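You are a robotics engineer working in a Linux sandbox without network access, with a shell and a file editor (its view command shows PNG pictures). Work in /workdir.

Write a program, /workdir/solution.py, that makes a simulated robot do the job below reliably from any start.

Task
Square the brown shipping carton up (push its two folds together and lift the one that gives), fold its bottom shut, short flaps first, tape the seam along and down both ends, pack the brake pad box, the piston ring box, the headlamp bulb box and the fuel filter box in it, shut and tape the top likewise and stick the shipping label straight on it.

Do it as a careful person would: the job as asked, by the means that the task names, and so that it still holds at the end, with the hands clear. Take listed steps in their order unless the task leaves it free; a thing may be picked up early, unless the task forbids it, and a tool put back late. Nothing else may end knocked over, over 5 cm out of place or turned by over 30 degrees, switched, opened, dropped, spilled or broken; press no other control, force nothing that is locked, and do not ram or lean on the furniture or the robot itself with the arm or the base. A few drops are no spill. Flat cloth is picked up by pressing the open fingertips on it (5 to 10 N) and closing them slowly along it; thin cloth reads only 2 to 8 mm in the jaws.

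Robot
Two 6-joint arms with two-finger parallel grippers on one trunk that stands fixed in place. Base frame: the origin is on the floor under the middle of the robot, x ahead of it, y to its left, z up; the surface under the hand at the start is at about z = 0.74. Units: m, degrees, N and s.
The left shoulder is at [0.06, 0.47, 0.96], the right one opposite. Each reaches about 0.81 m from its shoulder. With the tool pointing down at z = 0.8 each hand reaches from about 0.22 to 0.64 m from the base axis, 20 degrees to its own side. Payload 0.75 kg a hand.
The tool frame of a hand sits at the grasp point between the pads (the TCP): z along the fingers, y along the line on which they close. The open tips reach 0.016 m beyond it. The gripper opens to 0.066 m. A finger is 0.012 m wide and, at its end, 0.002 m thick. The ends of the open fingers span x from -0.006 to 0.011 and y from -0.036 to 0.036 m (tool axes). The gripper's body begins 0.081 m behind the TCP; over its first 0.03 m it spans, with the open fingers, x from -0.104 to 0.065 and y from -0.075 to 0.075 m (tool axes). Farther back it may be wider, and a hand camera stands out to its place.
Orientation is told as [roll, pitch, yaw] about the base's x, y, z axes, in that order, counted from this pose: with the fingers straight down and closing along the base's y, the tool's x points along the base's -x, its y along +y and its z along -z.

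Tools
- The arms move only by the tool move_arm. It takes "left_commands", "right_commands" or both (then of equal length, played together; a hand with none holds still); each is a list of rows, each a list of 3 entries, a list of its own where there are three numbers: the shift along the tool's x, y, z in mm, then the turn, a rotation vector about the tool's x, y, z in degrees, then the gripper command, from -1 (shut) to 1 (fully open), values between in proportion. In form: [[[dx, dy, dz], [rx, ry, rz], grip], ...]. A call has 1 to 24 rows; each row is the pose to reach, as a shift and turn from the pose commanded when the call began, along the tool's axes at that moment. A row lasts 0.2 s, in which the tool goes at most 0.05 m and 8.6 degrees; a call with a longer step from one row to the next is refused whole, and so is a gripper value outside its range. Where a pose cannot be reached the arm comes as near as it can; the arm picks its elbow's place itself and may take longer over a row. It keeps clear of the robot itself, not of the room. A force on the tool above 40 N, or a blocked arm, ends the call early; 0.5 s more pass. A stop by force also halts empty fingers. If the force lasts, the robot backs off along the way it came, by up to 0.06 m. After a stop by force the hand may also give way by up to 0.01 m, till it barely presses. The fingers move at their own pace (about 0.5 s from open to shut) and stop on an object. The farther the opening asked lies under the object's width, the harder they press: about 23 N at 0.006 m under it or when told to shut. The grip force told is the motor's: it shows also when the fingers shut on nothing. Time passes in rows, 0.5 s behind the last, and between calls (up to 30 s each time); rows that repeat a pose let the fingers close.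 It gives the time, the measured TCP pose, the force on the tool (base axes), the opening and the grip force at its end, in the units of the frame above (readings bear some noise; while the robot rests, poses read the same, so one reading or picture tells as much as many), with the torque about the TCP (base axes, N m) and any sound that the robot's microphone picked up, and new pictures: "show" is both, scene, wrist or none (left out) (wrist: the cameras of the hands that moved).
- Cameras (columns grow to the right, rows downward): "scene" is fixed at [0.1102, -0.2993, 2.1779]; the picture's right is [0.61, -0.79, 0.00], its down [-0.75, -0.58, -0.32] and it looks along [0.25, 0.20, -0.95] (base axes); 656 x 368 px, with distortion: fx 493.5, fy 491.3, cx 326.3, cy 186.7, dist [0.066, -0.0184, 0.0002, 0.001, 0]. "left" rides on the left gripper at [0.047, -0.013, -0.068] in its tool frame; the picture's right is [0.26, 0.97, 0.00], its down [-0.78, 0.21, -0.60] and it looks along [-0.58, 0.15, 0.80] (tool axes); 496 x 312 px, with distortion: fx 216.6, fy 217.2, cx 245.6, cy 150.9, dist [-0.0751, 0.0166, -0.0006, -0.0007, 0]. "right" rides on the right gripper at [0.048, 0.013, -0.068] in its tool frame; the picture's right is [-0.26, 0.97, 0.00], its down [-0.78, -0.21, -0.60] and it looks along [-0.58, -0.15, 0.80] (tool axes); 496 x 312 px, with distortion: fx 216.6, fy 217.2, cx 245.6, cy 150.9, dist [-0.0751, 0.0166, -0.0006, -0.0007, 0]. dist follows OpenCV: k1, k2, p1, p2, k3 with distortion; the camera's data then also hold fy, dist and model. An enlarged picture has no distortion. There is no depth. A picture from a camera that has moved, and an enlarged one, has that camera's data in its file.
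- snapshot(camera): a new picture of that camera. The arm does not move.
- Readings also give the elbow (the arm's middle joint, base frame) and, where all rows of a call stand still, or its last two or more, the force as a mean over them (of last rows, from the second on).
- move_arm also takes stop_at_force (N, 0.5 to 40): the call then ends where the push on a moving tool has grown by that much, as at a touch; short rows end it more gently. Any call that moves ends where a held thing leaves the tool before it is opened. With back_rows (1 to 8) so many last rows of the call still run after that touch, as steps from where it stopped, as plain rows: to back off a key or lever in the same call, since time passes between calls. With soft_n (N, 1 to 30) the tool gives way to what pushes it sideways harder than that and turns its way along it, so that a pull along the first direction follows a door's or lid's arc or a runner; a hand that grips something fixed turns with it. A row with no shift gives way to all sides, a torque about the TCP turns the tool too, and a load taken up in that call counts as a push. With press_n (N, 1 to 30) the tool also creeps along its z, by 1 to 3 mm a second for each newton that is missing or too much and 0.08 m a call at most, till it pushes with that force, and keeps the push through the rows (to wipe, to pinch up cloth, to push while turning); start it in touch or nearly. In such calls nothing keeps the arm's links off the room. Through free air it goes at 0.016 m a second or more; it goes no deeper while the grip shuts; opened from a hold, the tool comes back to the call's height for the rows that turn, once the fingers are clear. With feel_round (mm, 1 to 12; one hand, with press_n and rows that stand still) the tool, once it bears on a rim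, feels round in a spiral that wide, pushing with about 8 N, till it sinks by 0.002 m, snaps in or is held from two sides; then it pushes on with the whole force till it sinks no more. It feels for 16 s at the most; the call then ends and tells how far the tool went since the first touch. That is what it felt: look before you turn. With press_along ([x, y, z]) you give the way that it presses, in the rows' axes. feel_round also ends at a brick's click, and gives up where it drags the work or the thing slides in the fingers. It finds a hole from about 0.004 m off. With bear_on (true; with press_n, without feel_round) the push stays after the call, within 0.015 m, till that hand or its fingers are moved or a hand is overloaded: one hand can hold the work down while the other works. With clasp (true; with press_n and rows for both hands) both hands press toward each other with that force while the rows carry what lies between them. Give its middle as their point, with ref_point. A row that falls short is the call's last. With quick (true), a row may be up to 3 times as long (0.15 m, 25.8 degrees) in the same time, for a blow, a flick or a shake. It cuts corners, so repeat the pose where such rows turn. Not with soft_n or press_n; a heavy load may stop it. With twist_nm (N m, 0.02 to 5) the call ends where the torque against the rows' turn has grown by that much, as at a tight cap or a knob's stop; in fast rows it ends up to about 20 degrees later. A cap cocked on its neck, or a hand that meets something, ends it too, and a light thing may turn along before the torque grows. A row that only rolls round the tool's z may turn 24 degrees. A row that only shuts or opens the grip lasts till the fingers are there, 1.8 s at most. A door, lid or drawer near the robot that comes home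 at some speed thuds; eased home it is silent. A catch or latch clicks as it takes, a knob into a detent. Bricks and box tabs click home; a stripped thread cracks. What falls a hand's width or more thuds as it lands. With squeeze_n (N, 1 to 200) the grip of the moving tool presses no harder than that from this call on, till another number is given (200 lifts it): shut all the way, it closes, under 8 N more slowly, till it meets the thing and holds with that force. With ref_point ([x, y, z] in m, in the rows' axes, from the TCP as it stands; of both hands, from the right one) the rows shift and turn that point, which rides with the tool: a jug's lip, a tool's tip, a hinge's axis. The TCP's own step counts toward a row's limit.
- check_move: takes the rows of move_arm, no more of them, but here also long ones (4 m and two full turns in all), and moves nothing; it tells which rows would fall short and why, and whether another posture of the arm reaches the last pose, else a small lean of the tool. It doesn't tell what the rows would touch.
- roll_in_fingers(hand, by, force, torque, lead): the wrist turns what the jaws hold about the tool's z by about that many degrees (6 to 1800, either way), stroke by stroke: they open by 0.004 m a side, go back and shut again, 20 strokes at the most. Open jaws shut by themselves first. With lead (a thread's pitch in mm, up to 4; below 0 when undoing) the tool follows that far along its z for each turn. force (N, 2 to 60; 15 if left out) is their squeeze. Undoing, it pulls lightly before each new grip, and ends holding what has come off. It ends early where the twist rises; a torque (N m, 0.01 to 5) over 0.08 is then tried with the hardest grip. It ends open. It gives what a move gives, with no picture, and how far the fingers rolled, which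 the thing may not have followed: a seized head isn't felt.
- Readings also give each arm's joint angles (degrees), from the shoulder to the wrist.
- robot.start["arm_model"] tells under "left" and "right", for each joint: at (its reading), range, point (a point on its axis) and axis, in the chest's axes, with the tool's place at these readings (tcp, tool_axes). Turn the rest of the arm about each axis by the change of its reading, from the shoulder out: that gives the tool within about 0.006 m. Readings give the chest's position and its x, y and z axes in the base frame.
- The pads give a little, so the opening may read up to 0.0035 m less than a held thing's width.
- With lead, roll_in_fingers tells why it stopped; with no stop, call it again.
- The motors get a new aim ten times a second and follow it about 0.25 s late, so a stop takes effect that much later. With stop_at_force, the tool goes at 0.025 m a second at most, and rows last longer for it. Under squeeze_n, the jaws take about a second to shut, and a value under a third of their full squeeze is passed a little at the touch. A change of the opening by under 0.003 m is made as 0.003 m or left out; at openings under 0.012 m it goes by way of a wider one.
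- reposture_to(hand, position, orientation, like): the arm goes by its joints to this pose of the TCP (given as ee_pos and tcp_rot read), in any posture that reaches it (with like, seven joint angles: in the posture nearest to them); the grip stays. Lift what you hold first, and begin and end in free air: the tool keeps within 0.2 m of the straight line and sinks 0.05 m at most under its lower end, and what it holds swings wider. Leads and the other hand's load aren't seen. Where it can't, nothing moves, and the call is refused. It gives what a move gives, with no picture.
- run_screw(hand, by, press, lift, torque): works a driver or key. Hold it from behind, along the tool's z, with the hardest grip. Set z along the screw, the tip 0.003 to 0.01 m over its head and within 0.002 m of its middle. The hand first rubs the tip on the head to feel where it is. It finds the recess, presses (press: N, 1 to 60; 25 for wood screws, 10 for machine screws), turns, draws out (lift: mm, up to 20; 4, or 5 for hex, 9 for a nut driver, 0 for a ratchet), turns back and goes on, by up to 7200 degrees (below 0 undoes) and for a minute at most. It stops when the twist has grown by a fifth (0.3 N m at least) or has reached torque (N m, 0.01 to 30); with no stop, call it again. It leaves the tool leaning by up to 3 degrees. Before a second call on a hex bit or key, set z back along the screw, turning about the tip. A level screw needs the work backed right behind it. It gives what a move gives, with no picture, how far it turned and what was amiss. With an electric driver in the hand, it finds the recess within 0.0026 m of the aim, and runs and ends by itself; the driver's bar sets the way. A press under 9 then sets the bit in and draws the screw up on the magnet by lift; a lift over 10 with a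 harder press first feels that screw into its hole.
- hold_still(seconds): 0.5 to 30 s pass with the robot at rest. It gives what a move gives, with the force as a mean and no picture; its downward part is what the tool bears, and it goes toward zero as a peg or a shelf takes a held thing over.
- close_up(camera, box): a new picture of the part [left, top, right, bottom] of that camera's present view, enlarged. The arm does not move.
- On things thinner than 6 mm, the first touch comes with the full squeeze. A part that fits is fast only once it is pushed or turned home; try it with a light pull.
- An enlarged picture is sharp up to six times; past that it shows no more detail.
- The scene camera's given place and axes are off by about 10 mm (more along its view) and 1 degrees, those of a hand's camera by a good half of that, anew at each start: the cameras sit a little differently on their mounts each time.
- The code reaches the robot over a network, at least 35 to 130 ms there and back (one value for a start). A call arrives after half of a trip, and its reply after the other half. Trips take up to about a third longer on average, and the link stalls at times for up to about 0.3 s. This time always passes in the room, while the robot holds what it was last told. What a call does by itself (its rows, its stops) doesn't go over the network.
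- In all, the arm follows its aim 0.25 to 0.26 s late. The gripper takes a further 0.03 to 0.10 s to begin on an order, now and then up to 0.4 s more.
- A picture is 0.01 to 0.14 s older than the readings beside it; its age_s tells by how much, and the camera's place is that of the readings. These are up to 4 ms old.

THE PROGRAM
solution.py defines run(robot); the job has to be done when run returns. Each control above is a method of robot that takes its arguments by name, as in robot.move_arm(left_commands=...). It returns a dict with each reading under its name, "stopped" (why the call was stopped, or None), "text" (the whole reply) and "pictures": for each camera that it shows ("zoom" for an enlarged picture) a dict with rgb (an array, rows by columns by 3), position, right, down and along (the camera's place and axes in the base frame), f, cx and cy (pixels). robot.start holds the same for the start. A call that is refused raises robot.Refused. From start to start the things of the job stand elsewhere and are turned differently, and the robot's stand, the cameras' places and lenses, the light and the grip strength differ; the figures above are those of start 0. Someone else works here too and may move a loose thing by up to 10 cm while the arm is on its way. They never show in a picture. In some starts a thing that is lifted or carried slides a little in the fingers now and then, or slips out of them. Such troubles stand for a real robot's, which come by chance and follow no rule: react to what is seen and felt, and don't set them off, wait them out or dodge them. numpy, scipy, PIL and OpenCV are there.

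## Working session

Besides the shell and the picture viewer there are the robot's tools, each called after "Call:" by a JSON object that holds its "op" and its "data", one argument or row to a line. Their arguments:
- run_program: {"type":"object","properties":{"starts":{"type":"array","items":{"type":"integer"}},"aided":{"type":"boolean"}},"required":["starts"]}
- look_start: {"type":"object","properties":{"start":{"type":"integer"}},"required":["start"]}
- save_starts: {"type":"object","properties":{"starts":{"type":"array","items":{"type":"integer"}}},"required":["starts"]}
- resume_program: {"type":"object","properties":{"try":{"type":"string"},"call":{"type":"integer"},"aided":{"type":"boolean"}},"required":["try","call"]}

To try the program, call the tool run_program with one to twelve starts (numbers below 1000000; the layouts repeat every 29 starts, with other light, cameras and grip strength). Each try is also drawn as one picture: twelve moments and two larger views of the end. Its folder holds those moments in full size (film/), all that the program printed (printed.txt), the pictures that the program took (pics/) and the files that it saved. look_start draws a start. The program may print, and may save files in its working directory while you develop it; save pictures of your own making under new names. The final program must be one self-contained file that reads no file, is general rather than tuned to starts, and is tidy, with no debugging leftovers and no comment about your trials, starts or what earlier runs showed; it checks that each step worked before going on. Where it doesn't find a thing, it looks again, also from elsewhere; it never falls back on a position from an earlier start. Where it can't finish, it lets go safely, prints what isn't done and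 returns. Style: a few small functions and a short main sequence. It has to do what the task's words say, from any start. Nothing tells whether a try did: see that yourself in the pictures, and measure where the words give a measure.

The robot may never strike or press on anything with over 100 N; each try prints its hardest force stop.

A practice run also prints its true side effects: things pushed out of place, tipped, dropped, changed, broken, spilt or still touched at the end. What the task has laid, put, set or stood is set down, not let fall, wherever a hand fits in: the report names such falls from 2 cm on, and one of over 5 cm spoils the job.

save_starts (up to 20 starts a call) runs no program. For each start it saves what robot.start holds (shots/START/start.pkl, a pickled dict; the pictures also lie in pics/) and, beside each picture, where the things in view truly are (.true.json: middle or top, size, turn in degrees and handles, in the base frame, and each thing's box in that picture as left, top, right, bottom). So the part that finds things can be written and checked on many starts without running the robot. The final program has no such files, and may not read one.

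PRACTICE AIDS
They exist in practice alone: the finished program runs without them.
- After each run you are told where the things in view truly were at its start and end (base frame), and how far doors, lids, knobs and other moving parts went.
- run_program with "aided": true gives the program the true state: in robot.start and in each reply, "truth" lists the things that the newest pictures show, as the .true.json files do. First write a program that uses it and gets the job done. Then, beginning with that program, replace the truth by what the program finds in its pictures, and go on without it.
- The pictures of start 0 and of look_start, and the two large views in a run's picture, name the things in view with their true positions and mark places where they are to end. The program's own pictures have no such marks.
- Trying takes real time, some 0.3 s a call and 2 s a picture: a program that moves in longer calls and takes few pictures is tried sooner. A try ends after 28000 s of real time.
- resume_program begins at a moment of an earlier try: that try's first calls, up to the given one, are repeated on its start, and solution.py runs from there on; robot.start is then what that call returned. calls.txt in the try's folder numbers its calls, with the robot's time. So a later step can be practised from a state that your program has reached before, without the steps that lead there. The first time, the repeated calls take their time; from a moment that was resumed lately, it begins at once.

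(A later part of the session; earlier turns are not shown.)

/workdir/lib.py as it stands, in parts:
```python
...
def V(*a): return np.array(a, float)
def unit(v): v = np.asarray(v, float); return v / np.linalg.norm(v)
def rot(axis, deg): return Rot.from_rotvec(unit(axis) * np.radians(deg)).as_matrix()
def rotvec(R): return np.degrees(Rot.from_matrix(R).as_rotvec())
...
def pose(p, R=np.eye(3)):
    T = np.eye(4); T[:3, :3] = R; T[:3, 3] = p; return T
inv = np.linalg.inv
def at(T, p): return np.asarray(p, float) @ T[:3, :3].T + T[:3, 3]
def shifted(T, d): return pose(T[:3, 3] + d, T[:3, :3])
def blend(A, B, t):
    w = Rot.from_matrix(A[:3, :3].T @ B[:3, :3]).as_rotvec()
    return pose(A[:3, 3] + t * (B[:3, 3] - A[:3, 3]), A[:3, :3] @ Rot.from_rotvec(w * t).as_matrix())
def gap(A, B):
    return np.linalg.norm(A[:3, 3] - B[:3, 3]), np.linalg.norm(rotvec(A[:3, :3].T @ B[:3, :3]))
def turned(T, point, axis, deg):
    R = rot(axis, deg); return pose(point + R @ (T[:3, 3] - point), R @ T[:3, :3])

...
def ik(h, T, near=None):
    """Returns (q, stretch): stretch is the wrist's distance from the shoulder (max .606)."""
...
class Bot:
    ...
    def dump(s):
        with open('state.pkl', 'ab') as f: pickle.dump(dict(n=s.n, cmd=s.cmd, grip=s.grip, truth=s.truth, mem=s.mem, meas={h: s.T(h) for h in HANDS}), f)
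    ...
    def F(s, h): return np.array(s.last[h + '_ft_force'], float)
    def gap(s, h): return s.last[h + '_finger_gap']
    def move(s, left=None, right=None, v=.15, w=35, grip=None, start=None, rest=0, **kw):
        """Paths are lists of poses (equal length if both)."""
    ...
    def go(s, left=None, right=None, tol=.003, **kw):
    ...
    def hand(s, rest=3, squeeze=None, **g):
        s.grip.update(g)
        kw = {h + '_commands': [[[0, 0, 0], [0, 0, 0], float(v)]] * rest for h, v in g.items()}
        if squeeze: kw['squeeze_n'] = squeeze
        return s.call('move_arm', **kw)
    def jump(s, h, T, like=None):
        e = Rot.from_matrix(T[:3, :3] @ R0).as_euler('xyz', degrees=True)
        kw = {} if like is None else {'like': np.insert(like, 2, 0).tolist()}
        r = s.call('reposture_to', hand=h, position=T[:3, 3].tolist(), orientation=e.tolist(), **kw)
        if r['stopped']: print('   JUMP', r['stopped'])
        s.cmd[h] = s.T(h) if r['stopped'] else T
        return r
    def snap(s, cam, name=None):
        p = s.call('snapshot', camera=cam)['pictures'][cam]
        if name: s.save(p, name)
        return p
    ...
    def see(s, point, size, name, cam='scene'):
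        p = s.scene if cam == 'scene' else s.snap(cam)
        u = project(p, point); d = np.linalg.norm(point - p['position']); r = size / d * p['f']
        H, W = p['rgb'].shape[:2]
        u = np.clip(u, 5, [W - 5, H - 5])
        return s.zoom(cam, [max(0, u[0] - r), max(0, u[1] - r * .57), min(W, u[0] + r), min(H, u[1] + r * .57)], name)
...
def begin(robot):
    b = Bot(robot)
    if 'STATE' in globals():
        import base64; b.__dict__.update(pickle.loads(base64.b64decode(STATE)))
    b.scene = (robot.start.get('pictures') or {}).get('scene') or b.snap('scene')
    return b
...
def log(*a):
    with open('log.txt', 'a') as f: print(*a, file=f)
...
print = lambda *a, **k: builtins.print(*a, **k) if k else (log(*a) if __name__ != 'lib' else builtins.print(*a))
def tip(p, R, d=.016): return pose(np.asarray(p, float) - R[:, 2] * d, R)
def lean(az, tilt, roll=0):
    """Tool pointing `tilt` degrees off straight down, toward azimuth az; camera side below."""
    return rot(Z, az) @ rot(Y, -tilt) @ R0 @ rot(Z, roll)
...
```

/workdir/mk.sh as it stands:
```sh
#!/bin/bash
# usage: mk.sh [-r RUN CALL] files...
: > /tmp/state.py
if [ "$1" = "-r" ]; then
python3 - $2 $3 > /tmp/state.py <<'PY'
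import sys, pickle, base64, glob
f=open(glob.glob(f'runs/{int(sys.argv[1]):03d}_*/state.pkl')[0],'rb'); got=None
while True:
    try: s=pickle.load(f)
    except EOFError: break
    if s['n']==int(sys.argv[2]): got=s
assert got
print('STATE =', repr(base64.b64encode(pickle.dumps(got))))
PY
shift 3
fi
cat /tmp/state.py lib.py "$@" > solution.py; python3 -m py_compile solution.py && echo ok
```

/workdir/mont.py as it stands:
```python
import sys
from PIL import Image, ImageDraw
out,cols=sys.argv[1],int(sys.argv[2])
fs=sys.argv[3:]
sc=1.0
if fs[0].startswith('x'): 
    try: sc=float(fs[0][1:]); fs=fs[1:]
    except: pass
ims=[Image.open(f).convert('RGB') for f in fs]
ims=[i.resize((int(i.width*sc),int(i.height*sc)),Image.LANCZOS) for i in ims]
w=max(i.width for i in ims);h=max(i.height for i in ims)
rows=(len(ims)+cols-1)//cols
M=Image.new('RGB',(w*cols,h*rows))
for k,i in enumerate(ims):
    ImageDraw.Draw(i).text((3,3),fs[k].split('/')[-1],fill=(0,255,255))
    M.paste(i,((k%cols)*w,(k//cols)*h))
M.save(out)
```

View /workdir/v/a.png

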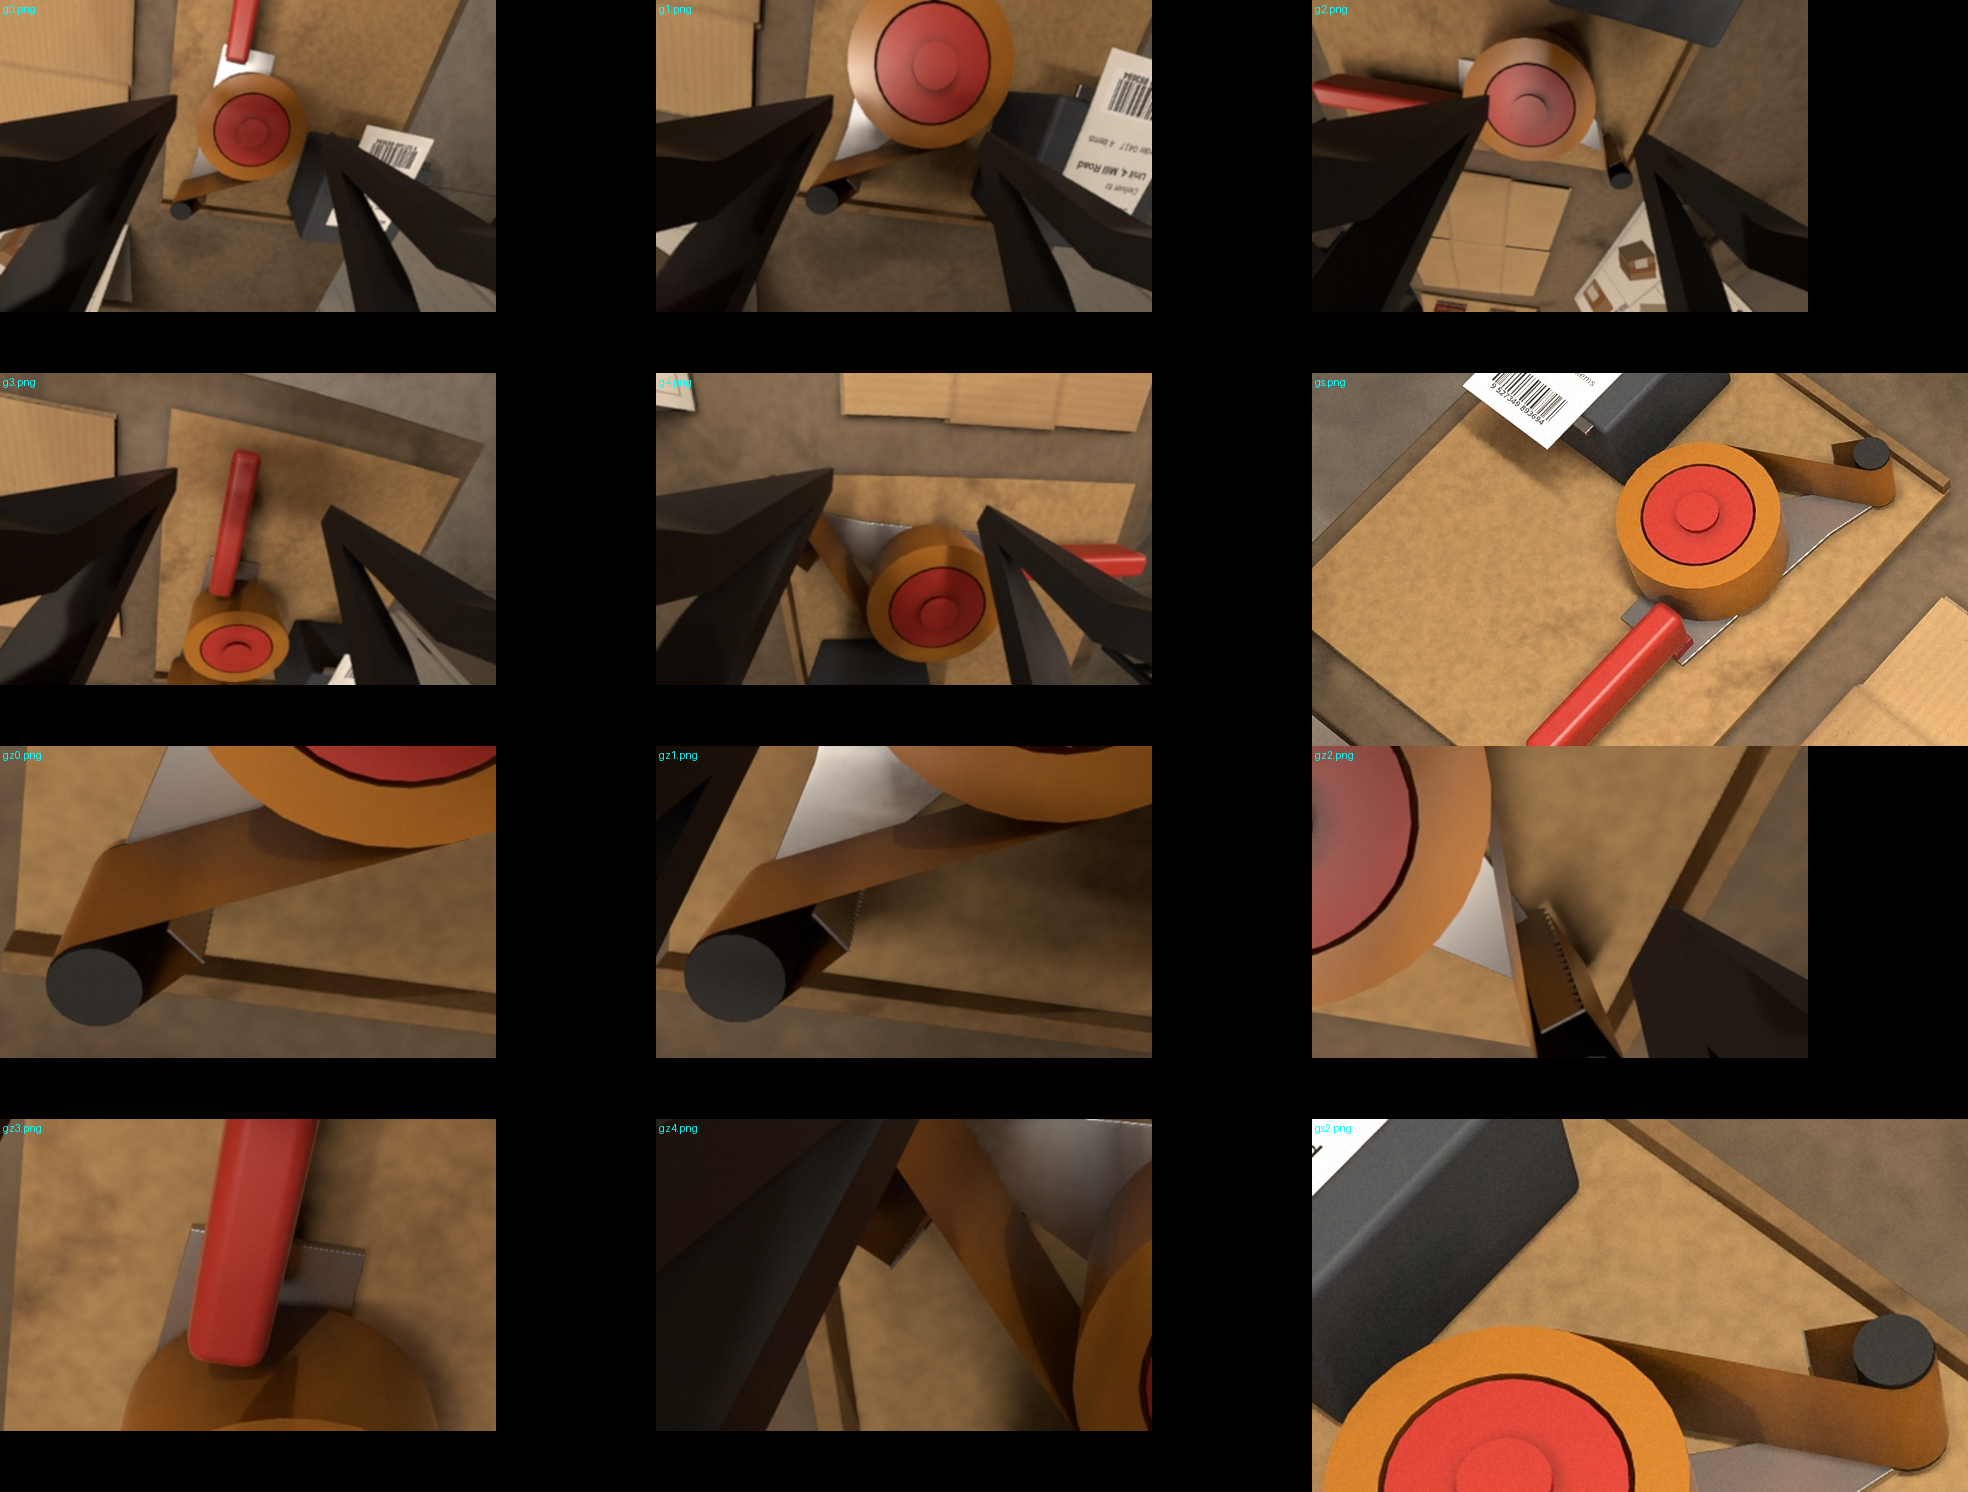

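```bash
cd /workdir; cat >> lib.py <<'E'
def heading(az): return V(np.cos(np.radians(az)), np.sin(np.radians(az)), 0)
def gun_pose(p, az, tilt):
    """Gun frame (origin roller; x handle->roller, y trailing) travelling toward az, leaning forward by tilt."""
    f = heading(az); c, s = np.cos(np.radians(tilt)), np.sin(np.radians(tilt))
    x, y = -(Z * c + f * s), -(f * c - Z * s)
    return pose(p, np.column_stack([x, y, np.cross(x, y)]))
E
cat > k1.py <<'E'
from lib import *
G=pose(V(.634,.323,.778))
for beta,roll in ((90,0),(90,180),(60,0),(60,180),(45,180)):
    T=pose(V(.445,.358,.778),lean(0,90-beta,roll)); H=inv(G)@T
    print(beta,roll,'pick',ik('left',T)[0].round())
    for az in (20,45):
      for p,t in ((V(.42,.05,.9)-.136*heading(az),0),(V(.42,.05,.94),20),(V(.42,.05,.9)+.136*heading(az),45)):
        q,D=ik('left',gun_pose(p,az,t)@H); q2,_=ik('left',gun_pose(p,az,t)@H,V(0,0,0,0,-90,0))
        print('   ',az,t,q.round(),q2[3:].round(),round(D,3))
E
python3 k1.py
```

```text
90 0 pick [ 16.  28. 108.  -0.  43.  16.]
    20 0 [ 66.   2. 122. 172.  34.   6.] [  -8.  -34. -174.] 0.344
    20 20 [ 35.  10. 102. 118.  41.  74.] [ -62.  -41. -106.] 0.425
    20 45 [ 16.  44.  60. 100.  55. 117.] [-80. -55. -63.] 0.551
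    45 0 [  76.   17.  101. -128.   41.  -45.] [ 52. -41. 135.] 0.431
    45 20 [  47.    4.  111. -176.   25.   16.] [   4.  -25. -164.] 0.39
    45 45 [ 15.  19. 104. 134.  44.  82.] [-46. -44. -98.] 0.417
90 180 pick [  16.   28.  108.   -0.   43. -164.]
    20 0 [ 66.   2. 122.  -8. -34.   6.] [ -8. -34.   6.] 0.344
    20 20 [ 35.  10. 102. -62. -41.  74.] [-62. -41.  74.] 0.425
    20 45 [ 16.  44.  60. 100.  55. -63.] [-80. -55. 117.] 0.551
    45 0 [ 76.  17. 101.  52. -41. -45.] [ 52. -41. -45.] 0.431
    45 20 [ 47.   4. 111.   4. -25.  16.] [  4. -25.  16.] 0.39
    45 45 [ 15.  19. 104. -46. -44.  82.] [-46. -44.  82.] 0.417
60 0 pick [ 21.  22. 131.  87. -11. -69.]
    20 0 [ 66.  -1. 105.  12.  16. 166.] [-168.  -16.  -14.] 0.414
    20 20 [ 33.  14.  78.  56.  53. 133.] [-124.  -53.  -47.] 0.506
    20 45 [ 14.  63.  12.  67.  85. 158.] [-113.  -85.  -22.] 0.639
    45 0 [  74.   15.   83.  -48.   35. -122.] [132. -35.  58.] 0.491
    45 20 [ 41.   4.  92.  31.  26. 168.] [-149.  -26.  -12.] 0.462
    45 45 [  9.  24.  81.  75.  55. 134.] [-105.  -55.  -46.] 0.496
60 180 pick [ 21.  22. 131. -93.  11. -69.]
    20 0 [ 66.  -1. 105.  12.  16. -14.] [ 12.  16. -14.] 0.414
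    20 20 [ 33.  14.  78.  56.  53. -47.] [ 56.  53. -47.] 0.506
    20 45 [ 14.  63.  12.  67.  85. -22.] [ 67.  85. -22.] 0.639
    45 0 [ 74.  15.  83. -48.  35.  58.] [-48.  35.  58.] 0.491
    45 20 [ 41.   4.  92.  31.  26. -12.] [ 31.  26. -12.] 0.462
    45 45 [  9.  24.  81.  75.  55. -46.] [ 75.  55. -46.] 0.496
45 180 pick [  25.   25.  138. -144.   30.  -14.]
    20 0 [66.  3. 91.  4. 40. -6.] [ 4. 40. -6.] 0.464
    20 20 [ 34.  22.  58.  40.  72. -31.] [ 40.  72. -31.] 0.556
    20 45 [ 15.  62.  12.  61.  99. -21.] [ 61.  99. -21.] 0.687
    45 0 [ 72.  21.  67. -24.  53.  35.] [-24.  53.  35.] 0.536
    45 20 [40. 10. 76. 23. 50. -5.] [23. 50. -5.] 0.511
    45 45 [  9.  32.  62.  60.  72. -30.] [ 60.  72. -30.] 0.547
```

```bash
cd /workdir; cat > e6.py <<'E'
def run(robot):
    b = begin(robot)
    def rep(*a):
        t=b.truth['red tape gun']; T=b.T('left')
        log(b.n, *a, 'tcp', T[:3,3], 'F', b.F('left'), 'M', b.last['left_torque'], 'gap', b.gap('left'), b.last['left_grasp_force'], 'c', at(inv(T),t['centre']), 'h', at(inv(T),t['handles'][0]), t['size'], t['tilt'], [k for k in b.truth if k not in known])
    known=set(b.truth)
    G=pose(V(.634,.323,.778)); T=pose(V(.447,.358,.776),lean(0,0))
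    b.move(left=shifted(T,V(0,0,.1)), right=pose(V(.45,-.08,.9),lean(90,20)))
    b.go(left=T, v=.08, show='scene'); rep('at')
    b.hand(left=-1, rest=5); b.snap('scene'); rep('shut')
    b.mem['H']=H=inv(G)@b.T('left')
    b.move(left=shifted(b.cmd['left'],V(0,0,.05)), v=.05, show='both'); rep('up')
    b.move(left=shifted(b.cmd['left'],V(0,0,.15)), v=.1, show='both'); rep('up')
    b.see(V(.5,.35,.95),.25,'a')
    g=gun_pose(V(.38,.12,.88),20,10)@H
    b.jump('left',g,like=V(60,2,122,170,34,6)); b.snap('scene'); rep('hang')
    b.see(V(.38,.12,.95),.25,'b'); b.snap('left','c')
    b.move(right=tip(V(.47,-.03,.745),lean(90,20))); b.snap('right','d')
    b.dump()
E
./mk.sh e6.py
```

```text
ok
```

Call:
{"op": "run_program", "data": {
  "starts": [0],
  "aided": true
}}

```text
start 0: the program ran to its end; ended at 18 s after 14 calls; force stops 0; side effects: spares carton back is still touched; tape gun is still touched; picture: runs/016_start0/film.png
truly, at the start (base frame, m): brake pad box middle [0.385, -0.308, 0.764], turned -11.0 degrees; brown shipping carton inside top [0.425, 0.125, 0.828], turned -90.0 degrees; piston ring box middle [0.372, -0.407, 0.76], turned -4.0 degrees; headlamp bulb box middle [0.534, -0.327, 0.769], turned -6.0 degrees; fuel filter box middle [0.521, -0.426, 0.768], turned -9.0 degrees; shipping label middle [0.555, 0.522, 0.824], turned -90.0 degrees; brown shipping carton left bottom flap middle [0.38, 0.16, 0.749], turned to 0.0 degrees (shut 90.0, open 0.0); brown shipping carton front bottom flap middle [0.376, 0.125, 0.742], turned to 0.0 degrees (shut 90.0, open 0.0); brown shipping carton left wall middle [0.47, 0.16, 0.749], turned to 2.0 degrees (shut 90.0, open 0.0); brown shipping carton back bottom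 flap middle [0.376, -0.045, 0.752], turned to 0.0 degrees (shut 90.0, open 0.0); brown shipping carton back wall middle [0.47, -0.045, 0.752], turned to 178.0 degrees (shut 90.0, open 0.0); brown shipping carton left top flap middle [0.56, 0.16, 0.749], turned to 0.0 degrees (shut 90.0, open 0.0); brown shipping carton front top flap middle [0.564, 0.125, 0.742], turned to 0.0 degrees (shut 90.0, open 0.0); brown shipping carton back top flap middle [0.564, -0.045, 0.752], turned to 0.0 degrees (shut 90.0, open 0.0); spares board middle [0.463, -0.368, 0.75], turned -97.0 degrees; red tape gun middle [0.494, 0.375, 0.778], turned 0.0 degrees
truly, at the end (base frame, m): brake pad box middle [0.385, -0.308, 0.764], turned -11.0 degrees; brown shipping carton inside top [0.429, 0.128, 0.833], turned -90.0 degrees; piston ring box middle [0.372, -0.407, 0.76], turned -4.0 degrees; headlamp bulb box middle [0.534, -0.327, 0.769], turned -6.0 degrees; fuel filter box middle [0.521, -0.426, 0.768], turned -9.0 degrees; shipping label middle [0.555, 0.522, 0.824], turned -90.0 degrees; brown shipping carton back wall middle [0.474, -0.039, 0.75], turned to 178.0 degrees (shut 90.0, open 0.0); red tape gun middle [0.368, 0.083, 1.007], turned -81.0 degrees; brown shipping carton back bottom flap middle [0.38, -0.039, 0.75], turned to 0.0 degrees (shut 90.0, open 0.0); brown shipping carton back top flap middle [0.568, -0.039, 0.75], turned to 0.0 degrees (shut 90.0, open 0.0); brown shipping carton front bottom flap middle [0.38, 0.131, 0.746], turned to 0.0 degrees (shut 90.0, open 0.0); brown shipping carton front top flap middle [0.567, 0.131, 0.746], turned to 0.0 degrees (shut 90.0, open 0.0); brown shipping carton left wall middle [0.473, 0.166, 0.754], turned to 2.0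 degrees (shut 90.0, open 0.0); brown shipping carton left bottom flap middle [0.384, 0.166, 0.754], turned to -0.0 degrees (shut 90.0, open 0.0); brown shipping carton left top flap middle [0.563, 0.166, 0.754], turned to -0.0 degrees (shut 90.0, open 0.0); spares board middle [0.463, -0.368, 0.75], turned -97.0 degrees
truly, parts that move: brown shipping carton left bottom flap turns from 90 (shut) to 0 (open) degrees: 0 at the start, 0 to 0 on the way, -0 at the end; brown shipping carton front bottom flap turns from 90 (shut) to 0 (open) degrees: 0 at the start, 0 to 0 on the way, 0 at the end; brown shipping carton left wall turns from 90 (shut) to 0 (open) degrees: 2 at the start, 2 to 2 on the way, 2 at the end; brown shipping carton back bottom flap turns from 90 (shut) to 0 (open) degrees: 0 at the start, 0 to 0 on the way, 0 at the end; brown shipping carton back wall turns from 90 (shut) to 0 (open) degrees: 178 at the start, 178 to 178 on the way, 178 at the end; brown shipping carton left top flap turns from 90 (shut) to 0 (open) degrees: 0 at the start, 0 to 0 on the way, -0 at the end; brown shipping carton front top flap turns from 90 (shut) to 0 (open) degrees: 0 at the start, 0 to 0 on the way, 0 at the end; brown shipping carton back top flap turns from 90 (shut) to 0 (open) degrees: 0 at the start, 0 to 0 on the way, 0 at the end
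```

```bash
cd /workdir; cat runs/016_start0/log.txt; python3 mont.py v/a.png 2 runs/016_start0/{a,b,c,d}.png
```

```text
3 at tcp [0.447 0.357 0.775] F [0.7 0.8 1.7] M [-0.03, 0.05, 0.04] gap 0.0659 0.2 c [-0.047  0.018 -0.004] h [ 0.047  0.001 -0.003] [0.307, 0.125, 0.058] 0 ['tape board', 'label feeder']
5 shut tcp [0.446 0.358 0.773] F [1.7 0.2 3.4] M [0.01, 0.19, 0.04] gap 0.0222 23.3 c [-0.047  0.017 -0.005] h [ 0.046  0.    -0.005] [0.307, 0.125, 0.058] 0 ['tape board', 'label feeder']
6 up tcp [0.437 0.361 0.808] F [ 0.1 -0.2 -8.7] M [-0.12, 0.02, 0.01] gap 0.0219 23.4 c [-0.05   0.015  0.003] h [ 0.044  0.002 -0.011] [0.307, 0.125, 0.058] 10 ['tape board', 'label feeder', 'brown shipping carton']
7 up tcp [0.441 0.36  0.955] F [ 1.  -0.4 -7.7] M [-0.07, 0.13, -0.01] gap 0.0218 22.6 c [-0.047  0.015  0.029] h [ 0.029  0.001 -0.028] [0.307, 0.125, 0.058] 40 ['tape board', 'label feeder', 'brown shipping carton']
10 hang tcp [0.383 0.115 1.053] F [ 4.5 -2.9 -4.8] M [0.45, -0.02, 0.09] gap 0.0218 23.2 c [-0.047  0.016  0.03 ] h [ 0.028  0.002 -0.027] [0.307, 0.125, 0.058] 125 ['tape board', 'label feeder', 'brown shipping carton']
```

View /workdir/v/a.png

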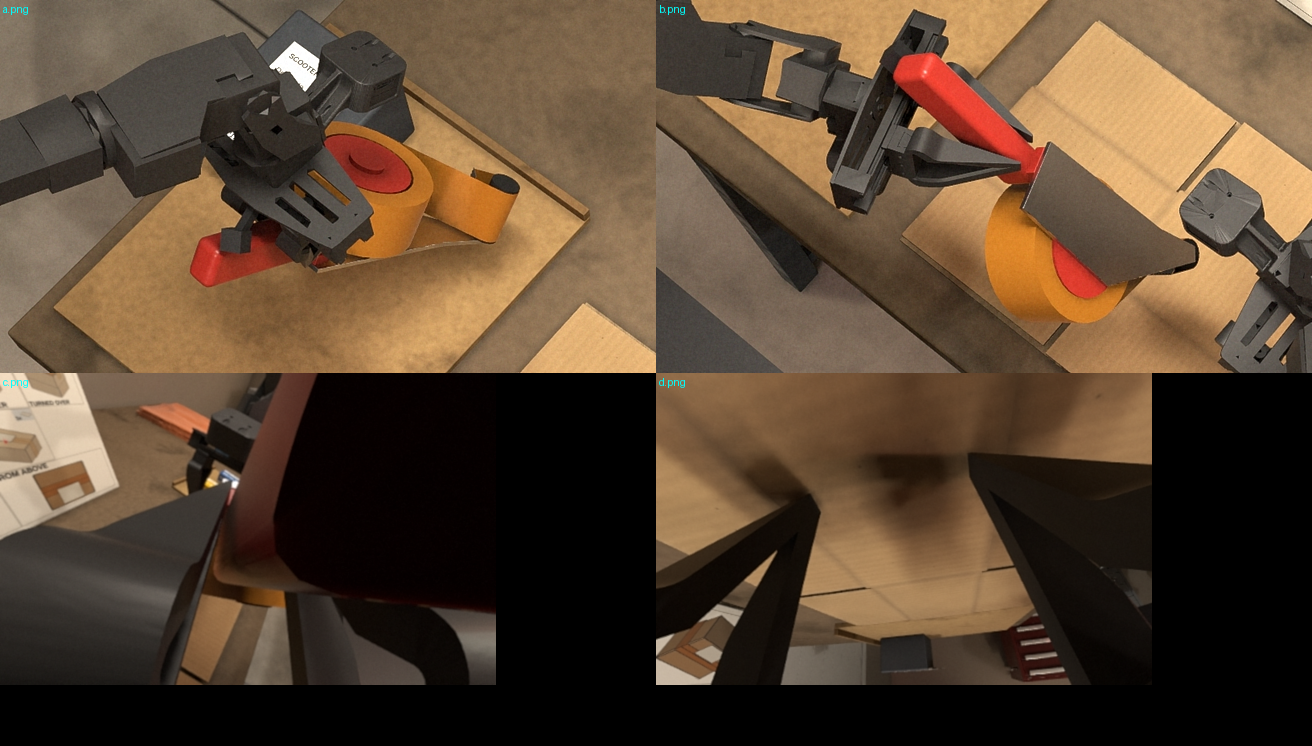

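```bash
cd /workdir; cat >> lib.py <<'E'
def gun_truth(b):
    """Gun frame from the truth, taking its y near the left tool's y."""
    t = b.truth['red tape gun']; T = b.T('left'); h = np.array(t['handles'][0]); d = unit(np.array(t['centre']) - h)
    y = T[:3, 1] * b.mem.get('ysign', 1); z = unit(np.cross(d, y)); R = np.column_stack([d, np.cross(z, d), z]) @ rot(Z, -10.25)
    return pose(h + R @ V(.234, -.035, 0), R)
E
cat > e7.py <<'E'
def run(robot):
    b = begin(robot)
    def rep(*a):
        G=gun_truth(b); T=b.T('left'); H=inv(T)@G
        log(b.n, *a, 'roller', G[:3,3], 'cmd', (b.cmd['left']@inv(b.mem['H']))[:3,3], 'F', b.F('left'), 'M', b.last['left_torque'], 'gap', b.gap('left'), 'inhand', H[:3,3], rotvec(b.mem['H'][:3,:3]@H[:3,:3]).round(1), [k for k in b.truth if k not in known])
    known=set(b.truth)
    b.snap('scene')
    b.mem['H']=H=inv(gun_truth(b))@b.T('left'); rep('now')
    f=heading(20); p=V(.38,.08,.764)
    b.move(right=tip(V(.47,-.06,.80),lean(90,40)))
    b.move(right=tip(V(.47,-.06,.742),lean(90,40)),v=.05)
    b.move(left=gun_pose(p+V(0,0,.1),20,0)@H)
    b.go(left=gun_pose(p+V(0,0,.02),20,0)@H, v=.08); b.snap('scene'); rep('above')
    off=b.cmd['left']@inv(gun_pose(p+V(0,0,.02),20,0)@H)
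    def to(p,t=0,name=None,v=.04):
        b.move(left=off@gun_pose(p,20,t)@H, v=v, w=15, show='scene'); rep(name)
        if name: b.snap('right',name)
    to(p,name='a'); to(p-V(0,0,.005)); to(p-V(0,0,.008),name='b')
    for k in (1,2,3,4,6,8,10): to(p-V(0,0,.008)+f*.012*k,name=f'c{k}' if k in (4,10) else None)
    b.see(V(.45,.1,.76),.15,'s')
    b.dump()
E
./mk.sh -r 16 14 e7.py
```

```text
ok
```

Call:
{"op": "resume_program", "data": {
  "try": "016_start0",
  "call": 14,
  "aided": true
}}

```text
start 0: the program ran to its end; ended at 37 s after 24 calls; force stops 0; side effects: spares carton back is still touched; tape gun is still touched; picture: runs/017_start0/film.png
truly, at the start (base frame, m): brake pad box middle [0.385, -0.308, 0.764], turned -11.0 degrees; brown shipping carton inside top [0.425, 0.125, 0.828], turned -90.0 degrees; piston ring box middle [0.372, -0.407, 0.76], turned -4.0 degrees; headlamp bulb box middle [0.534, -0.327, 0.769], turned -6.0 degrees; fuel filter box middle [0.521, -0.426, 0.768], turned -9.0 degrees; shipping label middle [0.555, 0.522, 0.824], turned -90.0 degrees; brown shipping carton left bottom flap middle [0.38, 0.16, 0.749], turned to 0.0 degrees (shut 90.0, open 0.0); brown shipping carton front bottom flap middle [0.376, 0.125, 0.742], turned to 0.0 degrees (shut 90.0, open 0.0); brown shipping carton left wall middle [0.47, 0.16, 0.749], turned to 2.0 degrees (shut 90.0, open 0.0); brown shipping carton back bottom flap middle [0.376, -0.045, 0.752], turned to 0.0 degrees (shut 90.0, open 0.0); brown shipping carton back wall middle [0.47, -0.045, 0.752], turned to 178.0 degrees (shut 90.0, open 0.0); brown shipping carton left top flap middle [0.56, 0.16, 0.749], turned to 0.0 degrees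 (shut 90.0, open 0.0); brown shipping carton front top flap middle [0.564, 0.125, 0.742], turned to 0.0 degrees (shut 90.0, open 0.0); brown shipping carton back top flap middle [0.564, -0.045, 0.752], turned to 0.0 degrees (shut 90.0, open 0.0); spares board middle [0.463, -0.368, 0.75], turned -97.0 degrees; red tape gun middle [0.494, 0.375, 0.778], turned 0.0 degrees
truly, at the end (base frame, m): brown shipping carton middle [0.48, 0.132, 0.746], turned -92.0 degrees; brake pad box middle [0.385, -0.308, 0.764], turned -11.0 degrees; brown shipping carton inside top [0.435, 0.131, 0.832], turned -92.0 degrees; piston ring box middle [0.372, -0.407, 0.76], turned -4.0 degrees; headlamp bulb box middle [0.534, -0.327, 0.769], turned -6.0 degrees; fuel filter box middle [0.521, -0.426, 0.768], turned -9.0 degrees; shipping label middle [0.555, 0.522, 0.824], turned -90.0 degrees; brown shipping carton back wall middle [0.474, -0.038, 0.75], turned to 178.0 degrees (shut 90.0, open 0.0); red tape gun middle [0.442, 0.102, 0.908], turned 25.0 degrees; brown shipping carton back bottom flap middle [0.38, -0.035, 0.75], turned to 0.3 degrees (shut 90.0, open 0.0); brown shipping carton back top flap middle [0.568, -0.042, 0.75], turned to 0.0 degrees (shut 90.0, open 0.0); brown shipping carton front bottom flap middle [0.386, 0.135, 0.746], turned to 0.0 degrees (shut 90.0, open 0.0); brown shipping carton left wall middle [0.481, 0.167, 0.754], turned to 2.0 degrees (shut 90.0, open 0.0); brown shipping carton front top flap middle [0.574, 0.128, 0.746], turned to -0.0 degrees (shut 90.0, open 0.0); brown shipping carton left bottom flap middle [0.392, 0.17, 0.754], turned to 0.3 degrees (shut 90.0, open 0.0); brown shipping carton left top flap middle [0.571, 0.163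, 0.754], turned to -0.0 degrees (shut 90.0, open 0.0)
truly, parts that move: brown shipping carton left bottom flap turns from 90 (shut) to 0 (open) degrees: 0 at the start, 0 to 0.4 on the way, 0.3 at the end; brown shipping carton front bottom flap turns from 90 (shut) to 0 (open) degrees: 0 at the start, 0 to 0.1 on the way, 0 at the end; brown shipping carton left wall turns from 90 (shut) to 0 (open) degrees: 2 at the start, 2 to 2 on the way, 2 at the end; brown shipping carton back bottom flap turns from 90 (shut) to 0 (open) degrees: 0 at the start, 0 to 0.3 on the way, 0.3 at the end; brown shipping carton back wall turns from 90 (shut) to 0 (open) degrees: 178 at the start, 178 to 178 on the way, 178 at the end; brown shipping carton left top flap turns from 90 (shut) to 0 (open) degrees: 0 at the start, 0 to 0 on the way, -0 at the end; brown shipping carton front top flap turns from 90 (shut) to 0 (open) degrees: 0 at the start, 0 to 0 on the way, -0 at the end; brown shipping carton back top flap turns from 90 (shut) to 0 (open) degrees: 0 at the start, 0 to 0 on the way, 0 at the end
```

```bash
cd /workdir; cat runs/017_start0/log.txt; python3 mont.py v/a.png 3 x0.9 runs/017_start0/{a,b,c4,c10,s}.png
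```

```text
16 now roller [0.427 0.029 0.881] cmd [0.428 0.023 0.903] F [ 5.6 -2.6 -4.6] M [0.41, -0.02, 0.03] gap 0.0218 inhand [-0.163 -0.043  0.103] [ 0. -0.  0.] []
23 above roller [0.376 0.086 0.777] cmd [0.382 0.074 0.796] F [ 0.2  0.4 -6. ] M [-0.03, -0.06, 0.01] gap 0.0218 inhand [-0.164 -0.043  0.102] [ 0.  -0.4  0.2] []
24 a roller [0.381 0.08  0.77 ] cmd [0.382 0.073 0.776] F [ 0.9 -0.1 -1. ] M [-0.06, -0.02, -0.19] gap 0.0218 inhand [-0.164 -0.042  0.102] [ 0.  -0.5  0.2] []
26 None roller [0.383 0.078 0.768] cmd [0.382 0.073 0.771] F [0.  0.8 1.3] M [0.17, -0.1, -0.13] gap 0.0218 inhand [-0.164 -0.043  0.102] [ 0.  -0.6  0.1] []
27 b roller [0.383 0.077 0.768] cmd [0.382 0.073 0.768] F [0.1 0.6 3. ] M [0.22, -0.11, -0.13] gap 0.0218 inhand [-0.164 -0.043  0.101] [ 0.  -0.8  0.1] []
29 None roller [0.392 0.081 0.768] cmd [0.393 0.077 0.768] F [-4.8  2.5  4. ] M [0.24, -0.28, 0.18] gap 0.0218 inhand [-0.165 -0.044  0.1  ] [ 0.1 -1.2 -0.3] []
30 None roller [0.404 0.087 0.768] cmd [0.405 0.081 0.768] F [-5.1  2.9  4.6] M [0.28, -0.24, 0.23] gap 0.0218 inhand [-0.165 -0.044  0.099] [ 0.1 -1.6 -0.4] []
31 None roller [0.415 0.091 0.768] cmd [0.416 0.086 0.768] F [-5.7  2.4  4.6] M [0.13, -0.34, 0.18] gap 0.0218 inhand [-0.165 -0.044  0.099] [ 0.1 -1.7 -0.5] []
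32 c4 roller [0.426 0.095 0.769] cmd [0.427 0.09  0.768] F [-5.1  1.9  5.9] M [0.2, -0.27, 0.17] gap 0.0218 inhand [-0.165 -0.045  0.097] [ 0.1 -1.9 -0.7] []
34 None roller [0.449 0.105 0.768] cmd [0.449 0.098 0.768] F [-4.4  1.4  4.4] M [0.09, -0.37, 0.21] gap 0.0218 inhand [-0.166 -0.044  0.098] [ 0.1 -1.8 -0.2] []
35 None roller [0.471 0.113 0.768] cmd [0.472 0.107 0.768] F [-5.5  2.1  4.4] M [0.11, -0.36, 0.23] gap 0.0218 inhand [-0.166 -0.044  0.097] [ 0.1 -1.9 -0.3] []
36 c10 roller [0.494 0.122 0.768] cmd [0.494 0.115 0.768] F [-6.   2.7  5.2] M [0.22, -0.29, 0.2] gap 0.0218 inhand [-0.166 -0.044  0.097] [ 0.1 -1.8 -0.4] []
```

View /workdir/v/a.png

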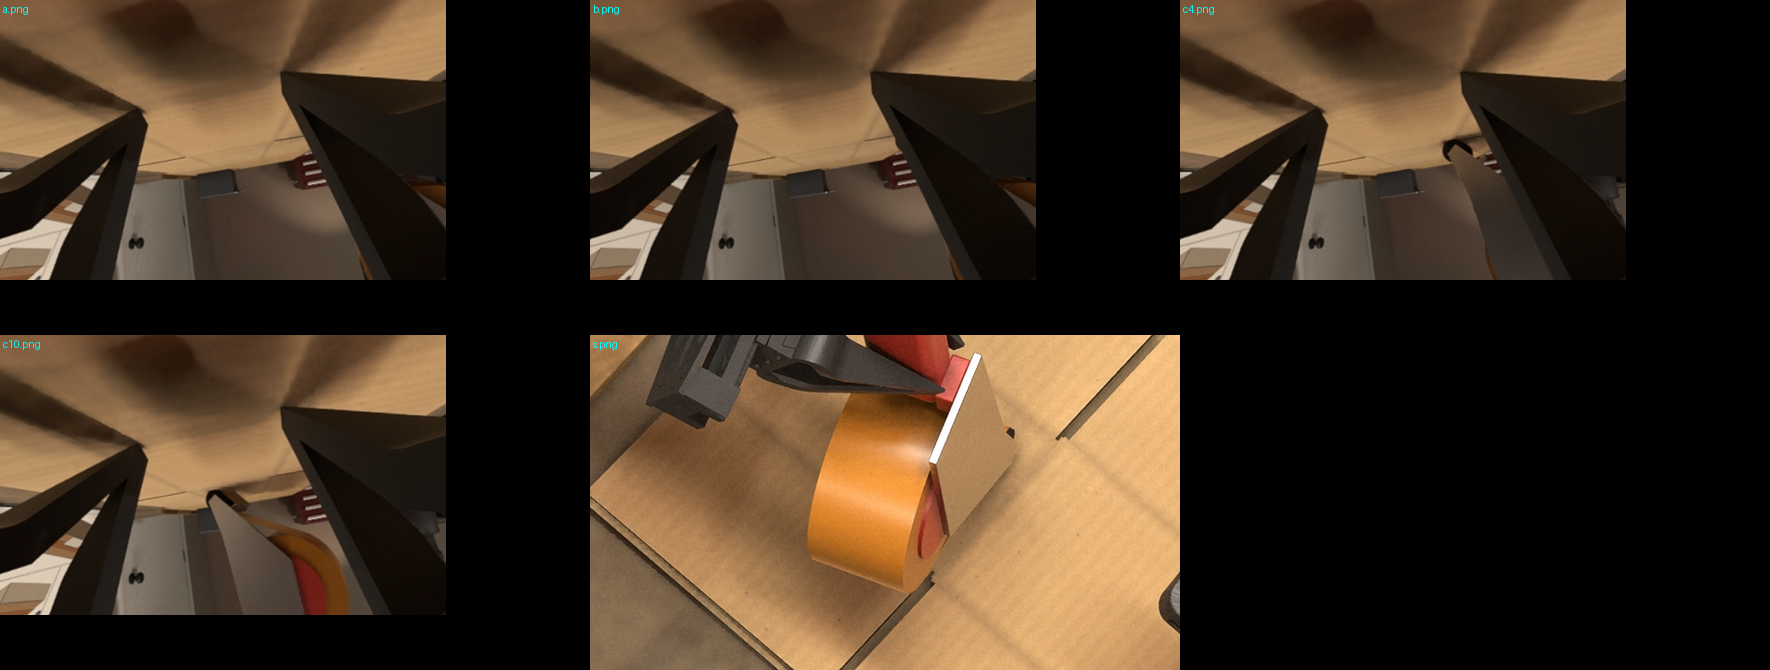

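```bash
cd /workdir; cat > e7.py <<'E'
def run(robot):
    b = begin(robot)
    def rep(*a):
        G=gun_truth(b); T=b.T('left'); H=inv(T)@G
        log(b.n, *a, 'roller', G[:3,3], 'cmd', (b.cmd['left']@inv(b.mem['H']))[:3,3], 'F', b.F('left'), 'M', b.last['left_torque'], 'gap', b.gap('left'), 'inhand', H[:3,3], rotvec(b.mem['H'][:3,:3]@H[:3,:3]).round(1), [k for k in b.truth if k not in known])
    known=set(b.truth); H=b.mem['H']
    f=heading(20); n=np.cross(Z,f)
    def by(d=V(0,0,0),t=0,name=None,v=.04):
        C=shifted(b.cmd['left'],d); p=(C@inv(H))[:3,3]
        b.move(left=[turned(blend(b.cmd['left'],C,s),(blend(b.cmd['left'],C,s)@inv(H))[:3,3],n,t*s) for s in (.25,.5,.75,1)], v=v, w=15, show='scene'); rep(name)
        if name: b.see(V(.46,.11,.77),.11,name); 
    b.see(V(.46,.11,.76),.08,'r0','right')
    by(t=30,name='a'); b.see(V(.46,.11,.76),.08,'r1','right')
    by(V(0,0,.02)); by(V(0,0,.02),name='b'); b.see(V(.46,.11,.77),.08,'r2','right')
    b.dump()
E
./mk.sh -r 17 38 e7.py; tail -3 runs/017_start0/calls.txt
```

```text
ok
36 37.2 s move_arm
37 37.3 s snapshot
38 37.4 s close_up
```

Call:
{"op": "resume_program", "data": {
  "try": "017_start0",
  "call": 38,
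  "aided": true
}}

```text
start 0: the program ran to its end; ended at 45 s after 12 calls; force stops 0; side effects: spares carton back is still touched; tape gun is still touched; picture: runs/018_start0/film.png
truly, at the start (base frame, m): brake pad box middle [0.385, -0.308, 0.764], turned -11.0 degrees; brown shipping carton inside top [0.425, 0.125, 0.828], turned -90.0 degrees; piston ring box middle [0.372, -0.407, 0.76], turned -4.0 degrees; headlamp bulb box middle [0.534, -0.327, 0.769], turned -6.0 degrees; fuel filter box middle [0.521, -0.426, 0.768], turned -9.0 degrees; shipping label middle [0.555, 0.522, 0.824], turned -90.0 degrees; brown shipping carton left bottom flap middle [0.38, 0.16, 0.749], turned to 0.0 degrees (shut 90.0, open 0.0); brown shipping carton front bottom flap middle [0.376, 0.125, 0.742], turned to 0.0 degrees (shut 90.0, open 0.0); brown shipping carton left wall middle [0.47, 0.16, 0.749], turned to 2.0 degrees (shut 90.0, open 0.0); brown shipping carton back bottom flap middle [0.376, -0.045, 0.752], turned to 0.0 degrees (shut 90.0, open 0.0); brown shipping carton back wall middle [0.47, -0.045, 0.752], turned to 178.0 degrees (shut 90.0, open 0.0); brown shipping carton left top flap middle [0.56, 0.16, 0.749], turned to 0.0 degrees (shut 90.0, open 0.0); brown shipping carton front top flap middle [0.564, 0.125, 0.742], turned to 0.0 degrees (shut 90.0, open 0.0); brown shipping carton back top flap middle [0.564, -0.045, 0.752], turned to 0.0 degrees (shut 90.0, open 0.0); spares board middle [0.463, -0.368, 0.75], turned -97.0 degrees; red tape gun middle [0.494, 0.375, 0.778], turned 0.0 degrees
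truly, at the end (base frame, m): brake pad box middle [0.385, -0.308, 0.764], turned -11.0 degrees; brown shipping carton inside top [0.435, 0.131, 0.833], turned -92.0 degrees; piston ring box middle [0.372, -0.407, 0.76], turned -4.0 degrees; headlamp bulb box middle [0.534, -0.327, 0.769], turned -6.0 degrees; fuel filter box middle [0.521, -0.426, 0.768], turned -9.0 degrees; shipping label middle [0.555, 0.522, 0.824], turned -90.0 degrees; brown shipping carton back wall middle [0.474, -0.038, 0.75], turned to 178.0 degrees (shut 90.0, open 0.0); red tape gun middle [0.515, 0.133, 0.922], turned -165.0 degrees; brown shipping carton back bottom flap middle [0.38, -0.035, 0.75], turned to 0.3 degrees (shut 90.0, open 0.0); brown shipping carton back top flap middle [0.568, -0.041, 0.75], turned to 0.0 degrees (shut 90.0, open 0.0); brown shipping carton left top flap middle [0.571, 0.164, 0.754], turned to 0.0 degrees (shut 90.0, open 0.0); brown shipping carton front top flap middle [0.574, 0.129, 0.746], turned to -0.0 degrees (shut 90.0, open 0.0); brown shipping carton front bottom flap middle [0.386, 0.135, 0.746], turned to 0.0 degrees (shut 90.0, open 0.0); brown shipping carton left wall middle [0.481, 0.167, 0.754], turned to 2.0 degrees (shut 90.0, open 0.0); brown shipping carton left bottom flap middle [0.391, 0.17, 0.754], turned to 0.3 degrees (shut 90.0, open 0.0); spares board middle [0.463, -0.368, 0.75], turned -97.0 degrees
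truly, parts that move: brown shipping carton left bottom flap turns from 90 (shut) to 0 (open) degrees: 0 at the start, 0 to 0.4 on the way, 0.3 at the end; brown shipping carton front bottom flap turns from 90 (shut) to 0 (open) degrees: 0 at the start, 0 to 0.1 on the way, 0 at the end; brown shipping carton left wall turns from 90 (shut) to 0 (open) degrees: 2 at the start, 2 to 2 on the way, 2 at the end; brown shipping carton back bottom flap turns from 90 (shut) to 0 (open) degrees: 0 at the start, 0 to 0.3 on the way, 0.3 at the end; brown shipping carton back wall turns from 90 (shut) to 0 (open) degrees: 178 at the start, 178 to 178 on the way, 178 at the end; brown shipping carton left top flap turns from 90 (shut) to 0 (open) degrees: 0 at the start, 0 to 0 on the way, 0 at the end; brown shipping carton front top flap turns from 90 (shut) to 0 (open) degrees: 0 at the start, 0 to 0 on the way, -0 at the end; brown shipping carton back top flap turns from 90 (shut) to 0 (open) degrees: 0 at the start, 0 to 0 on the way, 0 at the end
```

```bash
cd /workdir; cat runs/018_start0/log.txt; python3 mont.py v/a.png 3 x0.9 runs/018_start0/{r0,r1,r2,a,b}.png
```

```text
42 a roller [0.485 0.12  0.768] cmd [0.494 0.115 0.768] F [-6.9  2.8  5.3] M [-0.08, 0.16, 0.14] gap 0.0218 inhand [-0.167 -0.041  0.098] [ 0.1 -1.7  0.8] ['carton leaflet']
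46 None roller [0.485 0.127 0.768] cmd [0.494 0.115 0.788] F [-4.  -0.5 -3. ] M [-0.07, -0.17, 0.21] gap 0.0218 inhand [-0.166 -0.043  0.097] [ 0.1 -1.8  0.1] ['carton leaflet']
47 b roller [0.485 0.132 0.774] cmd [0.494 0.115 0.808] F [ 1.3 -0.5 -7.5] M [0.03, -0.34, 0.18] gap 0.0218 inhand [-0.167 -0.043  0.097] [ 0.1 -2.2  0.2] ['carton leaflet']
```

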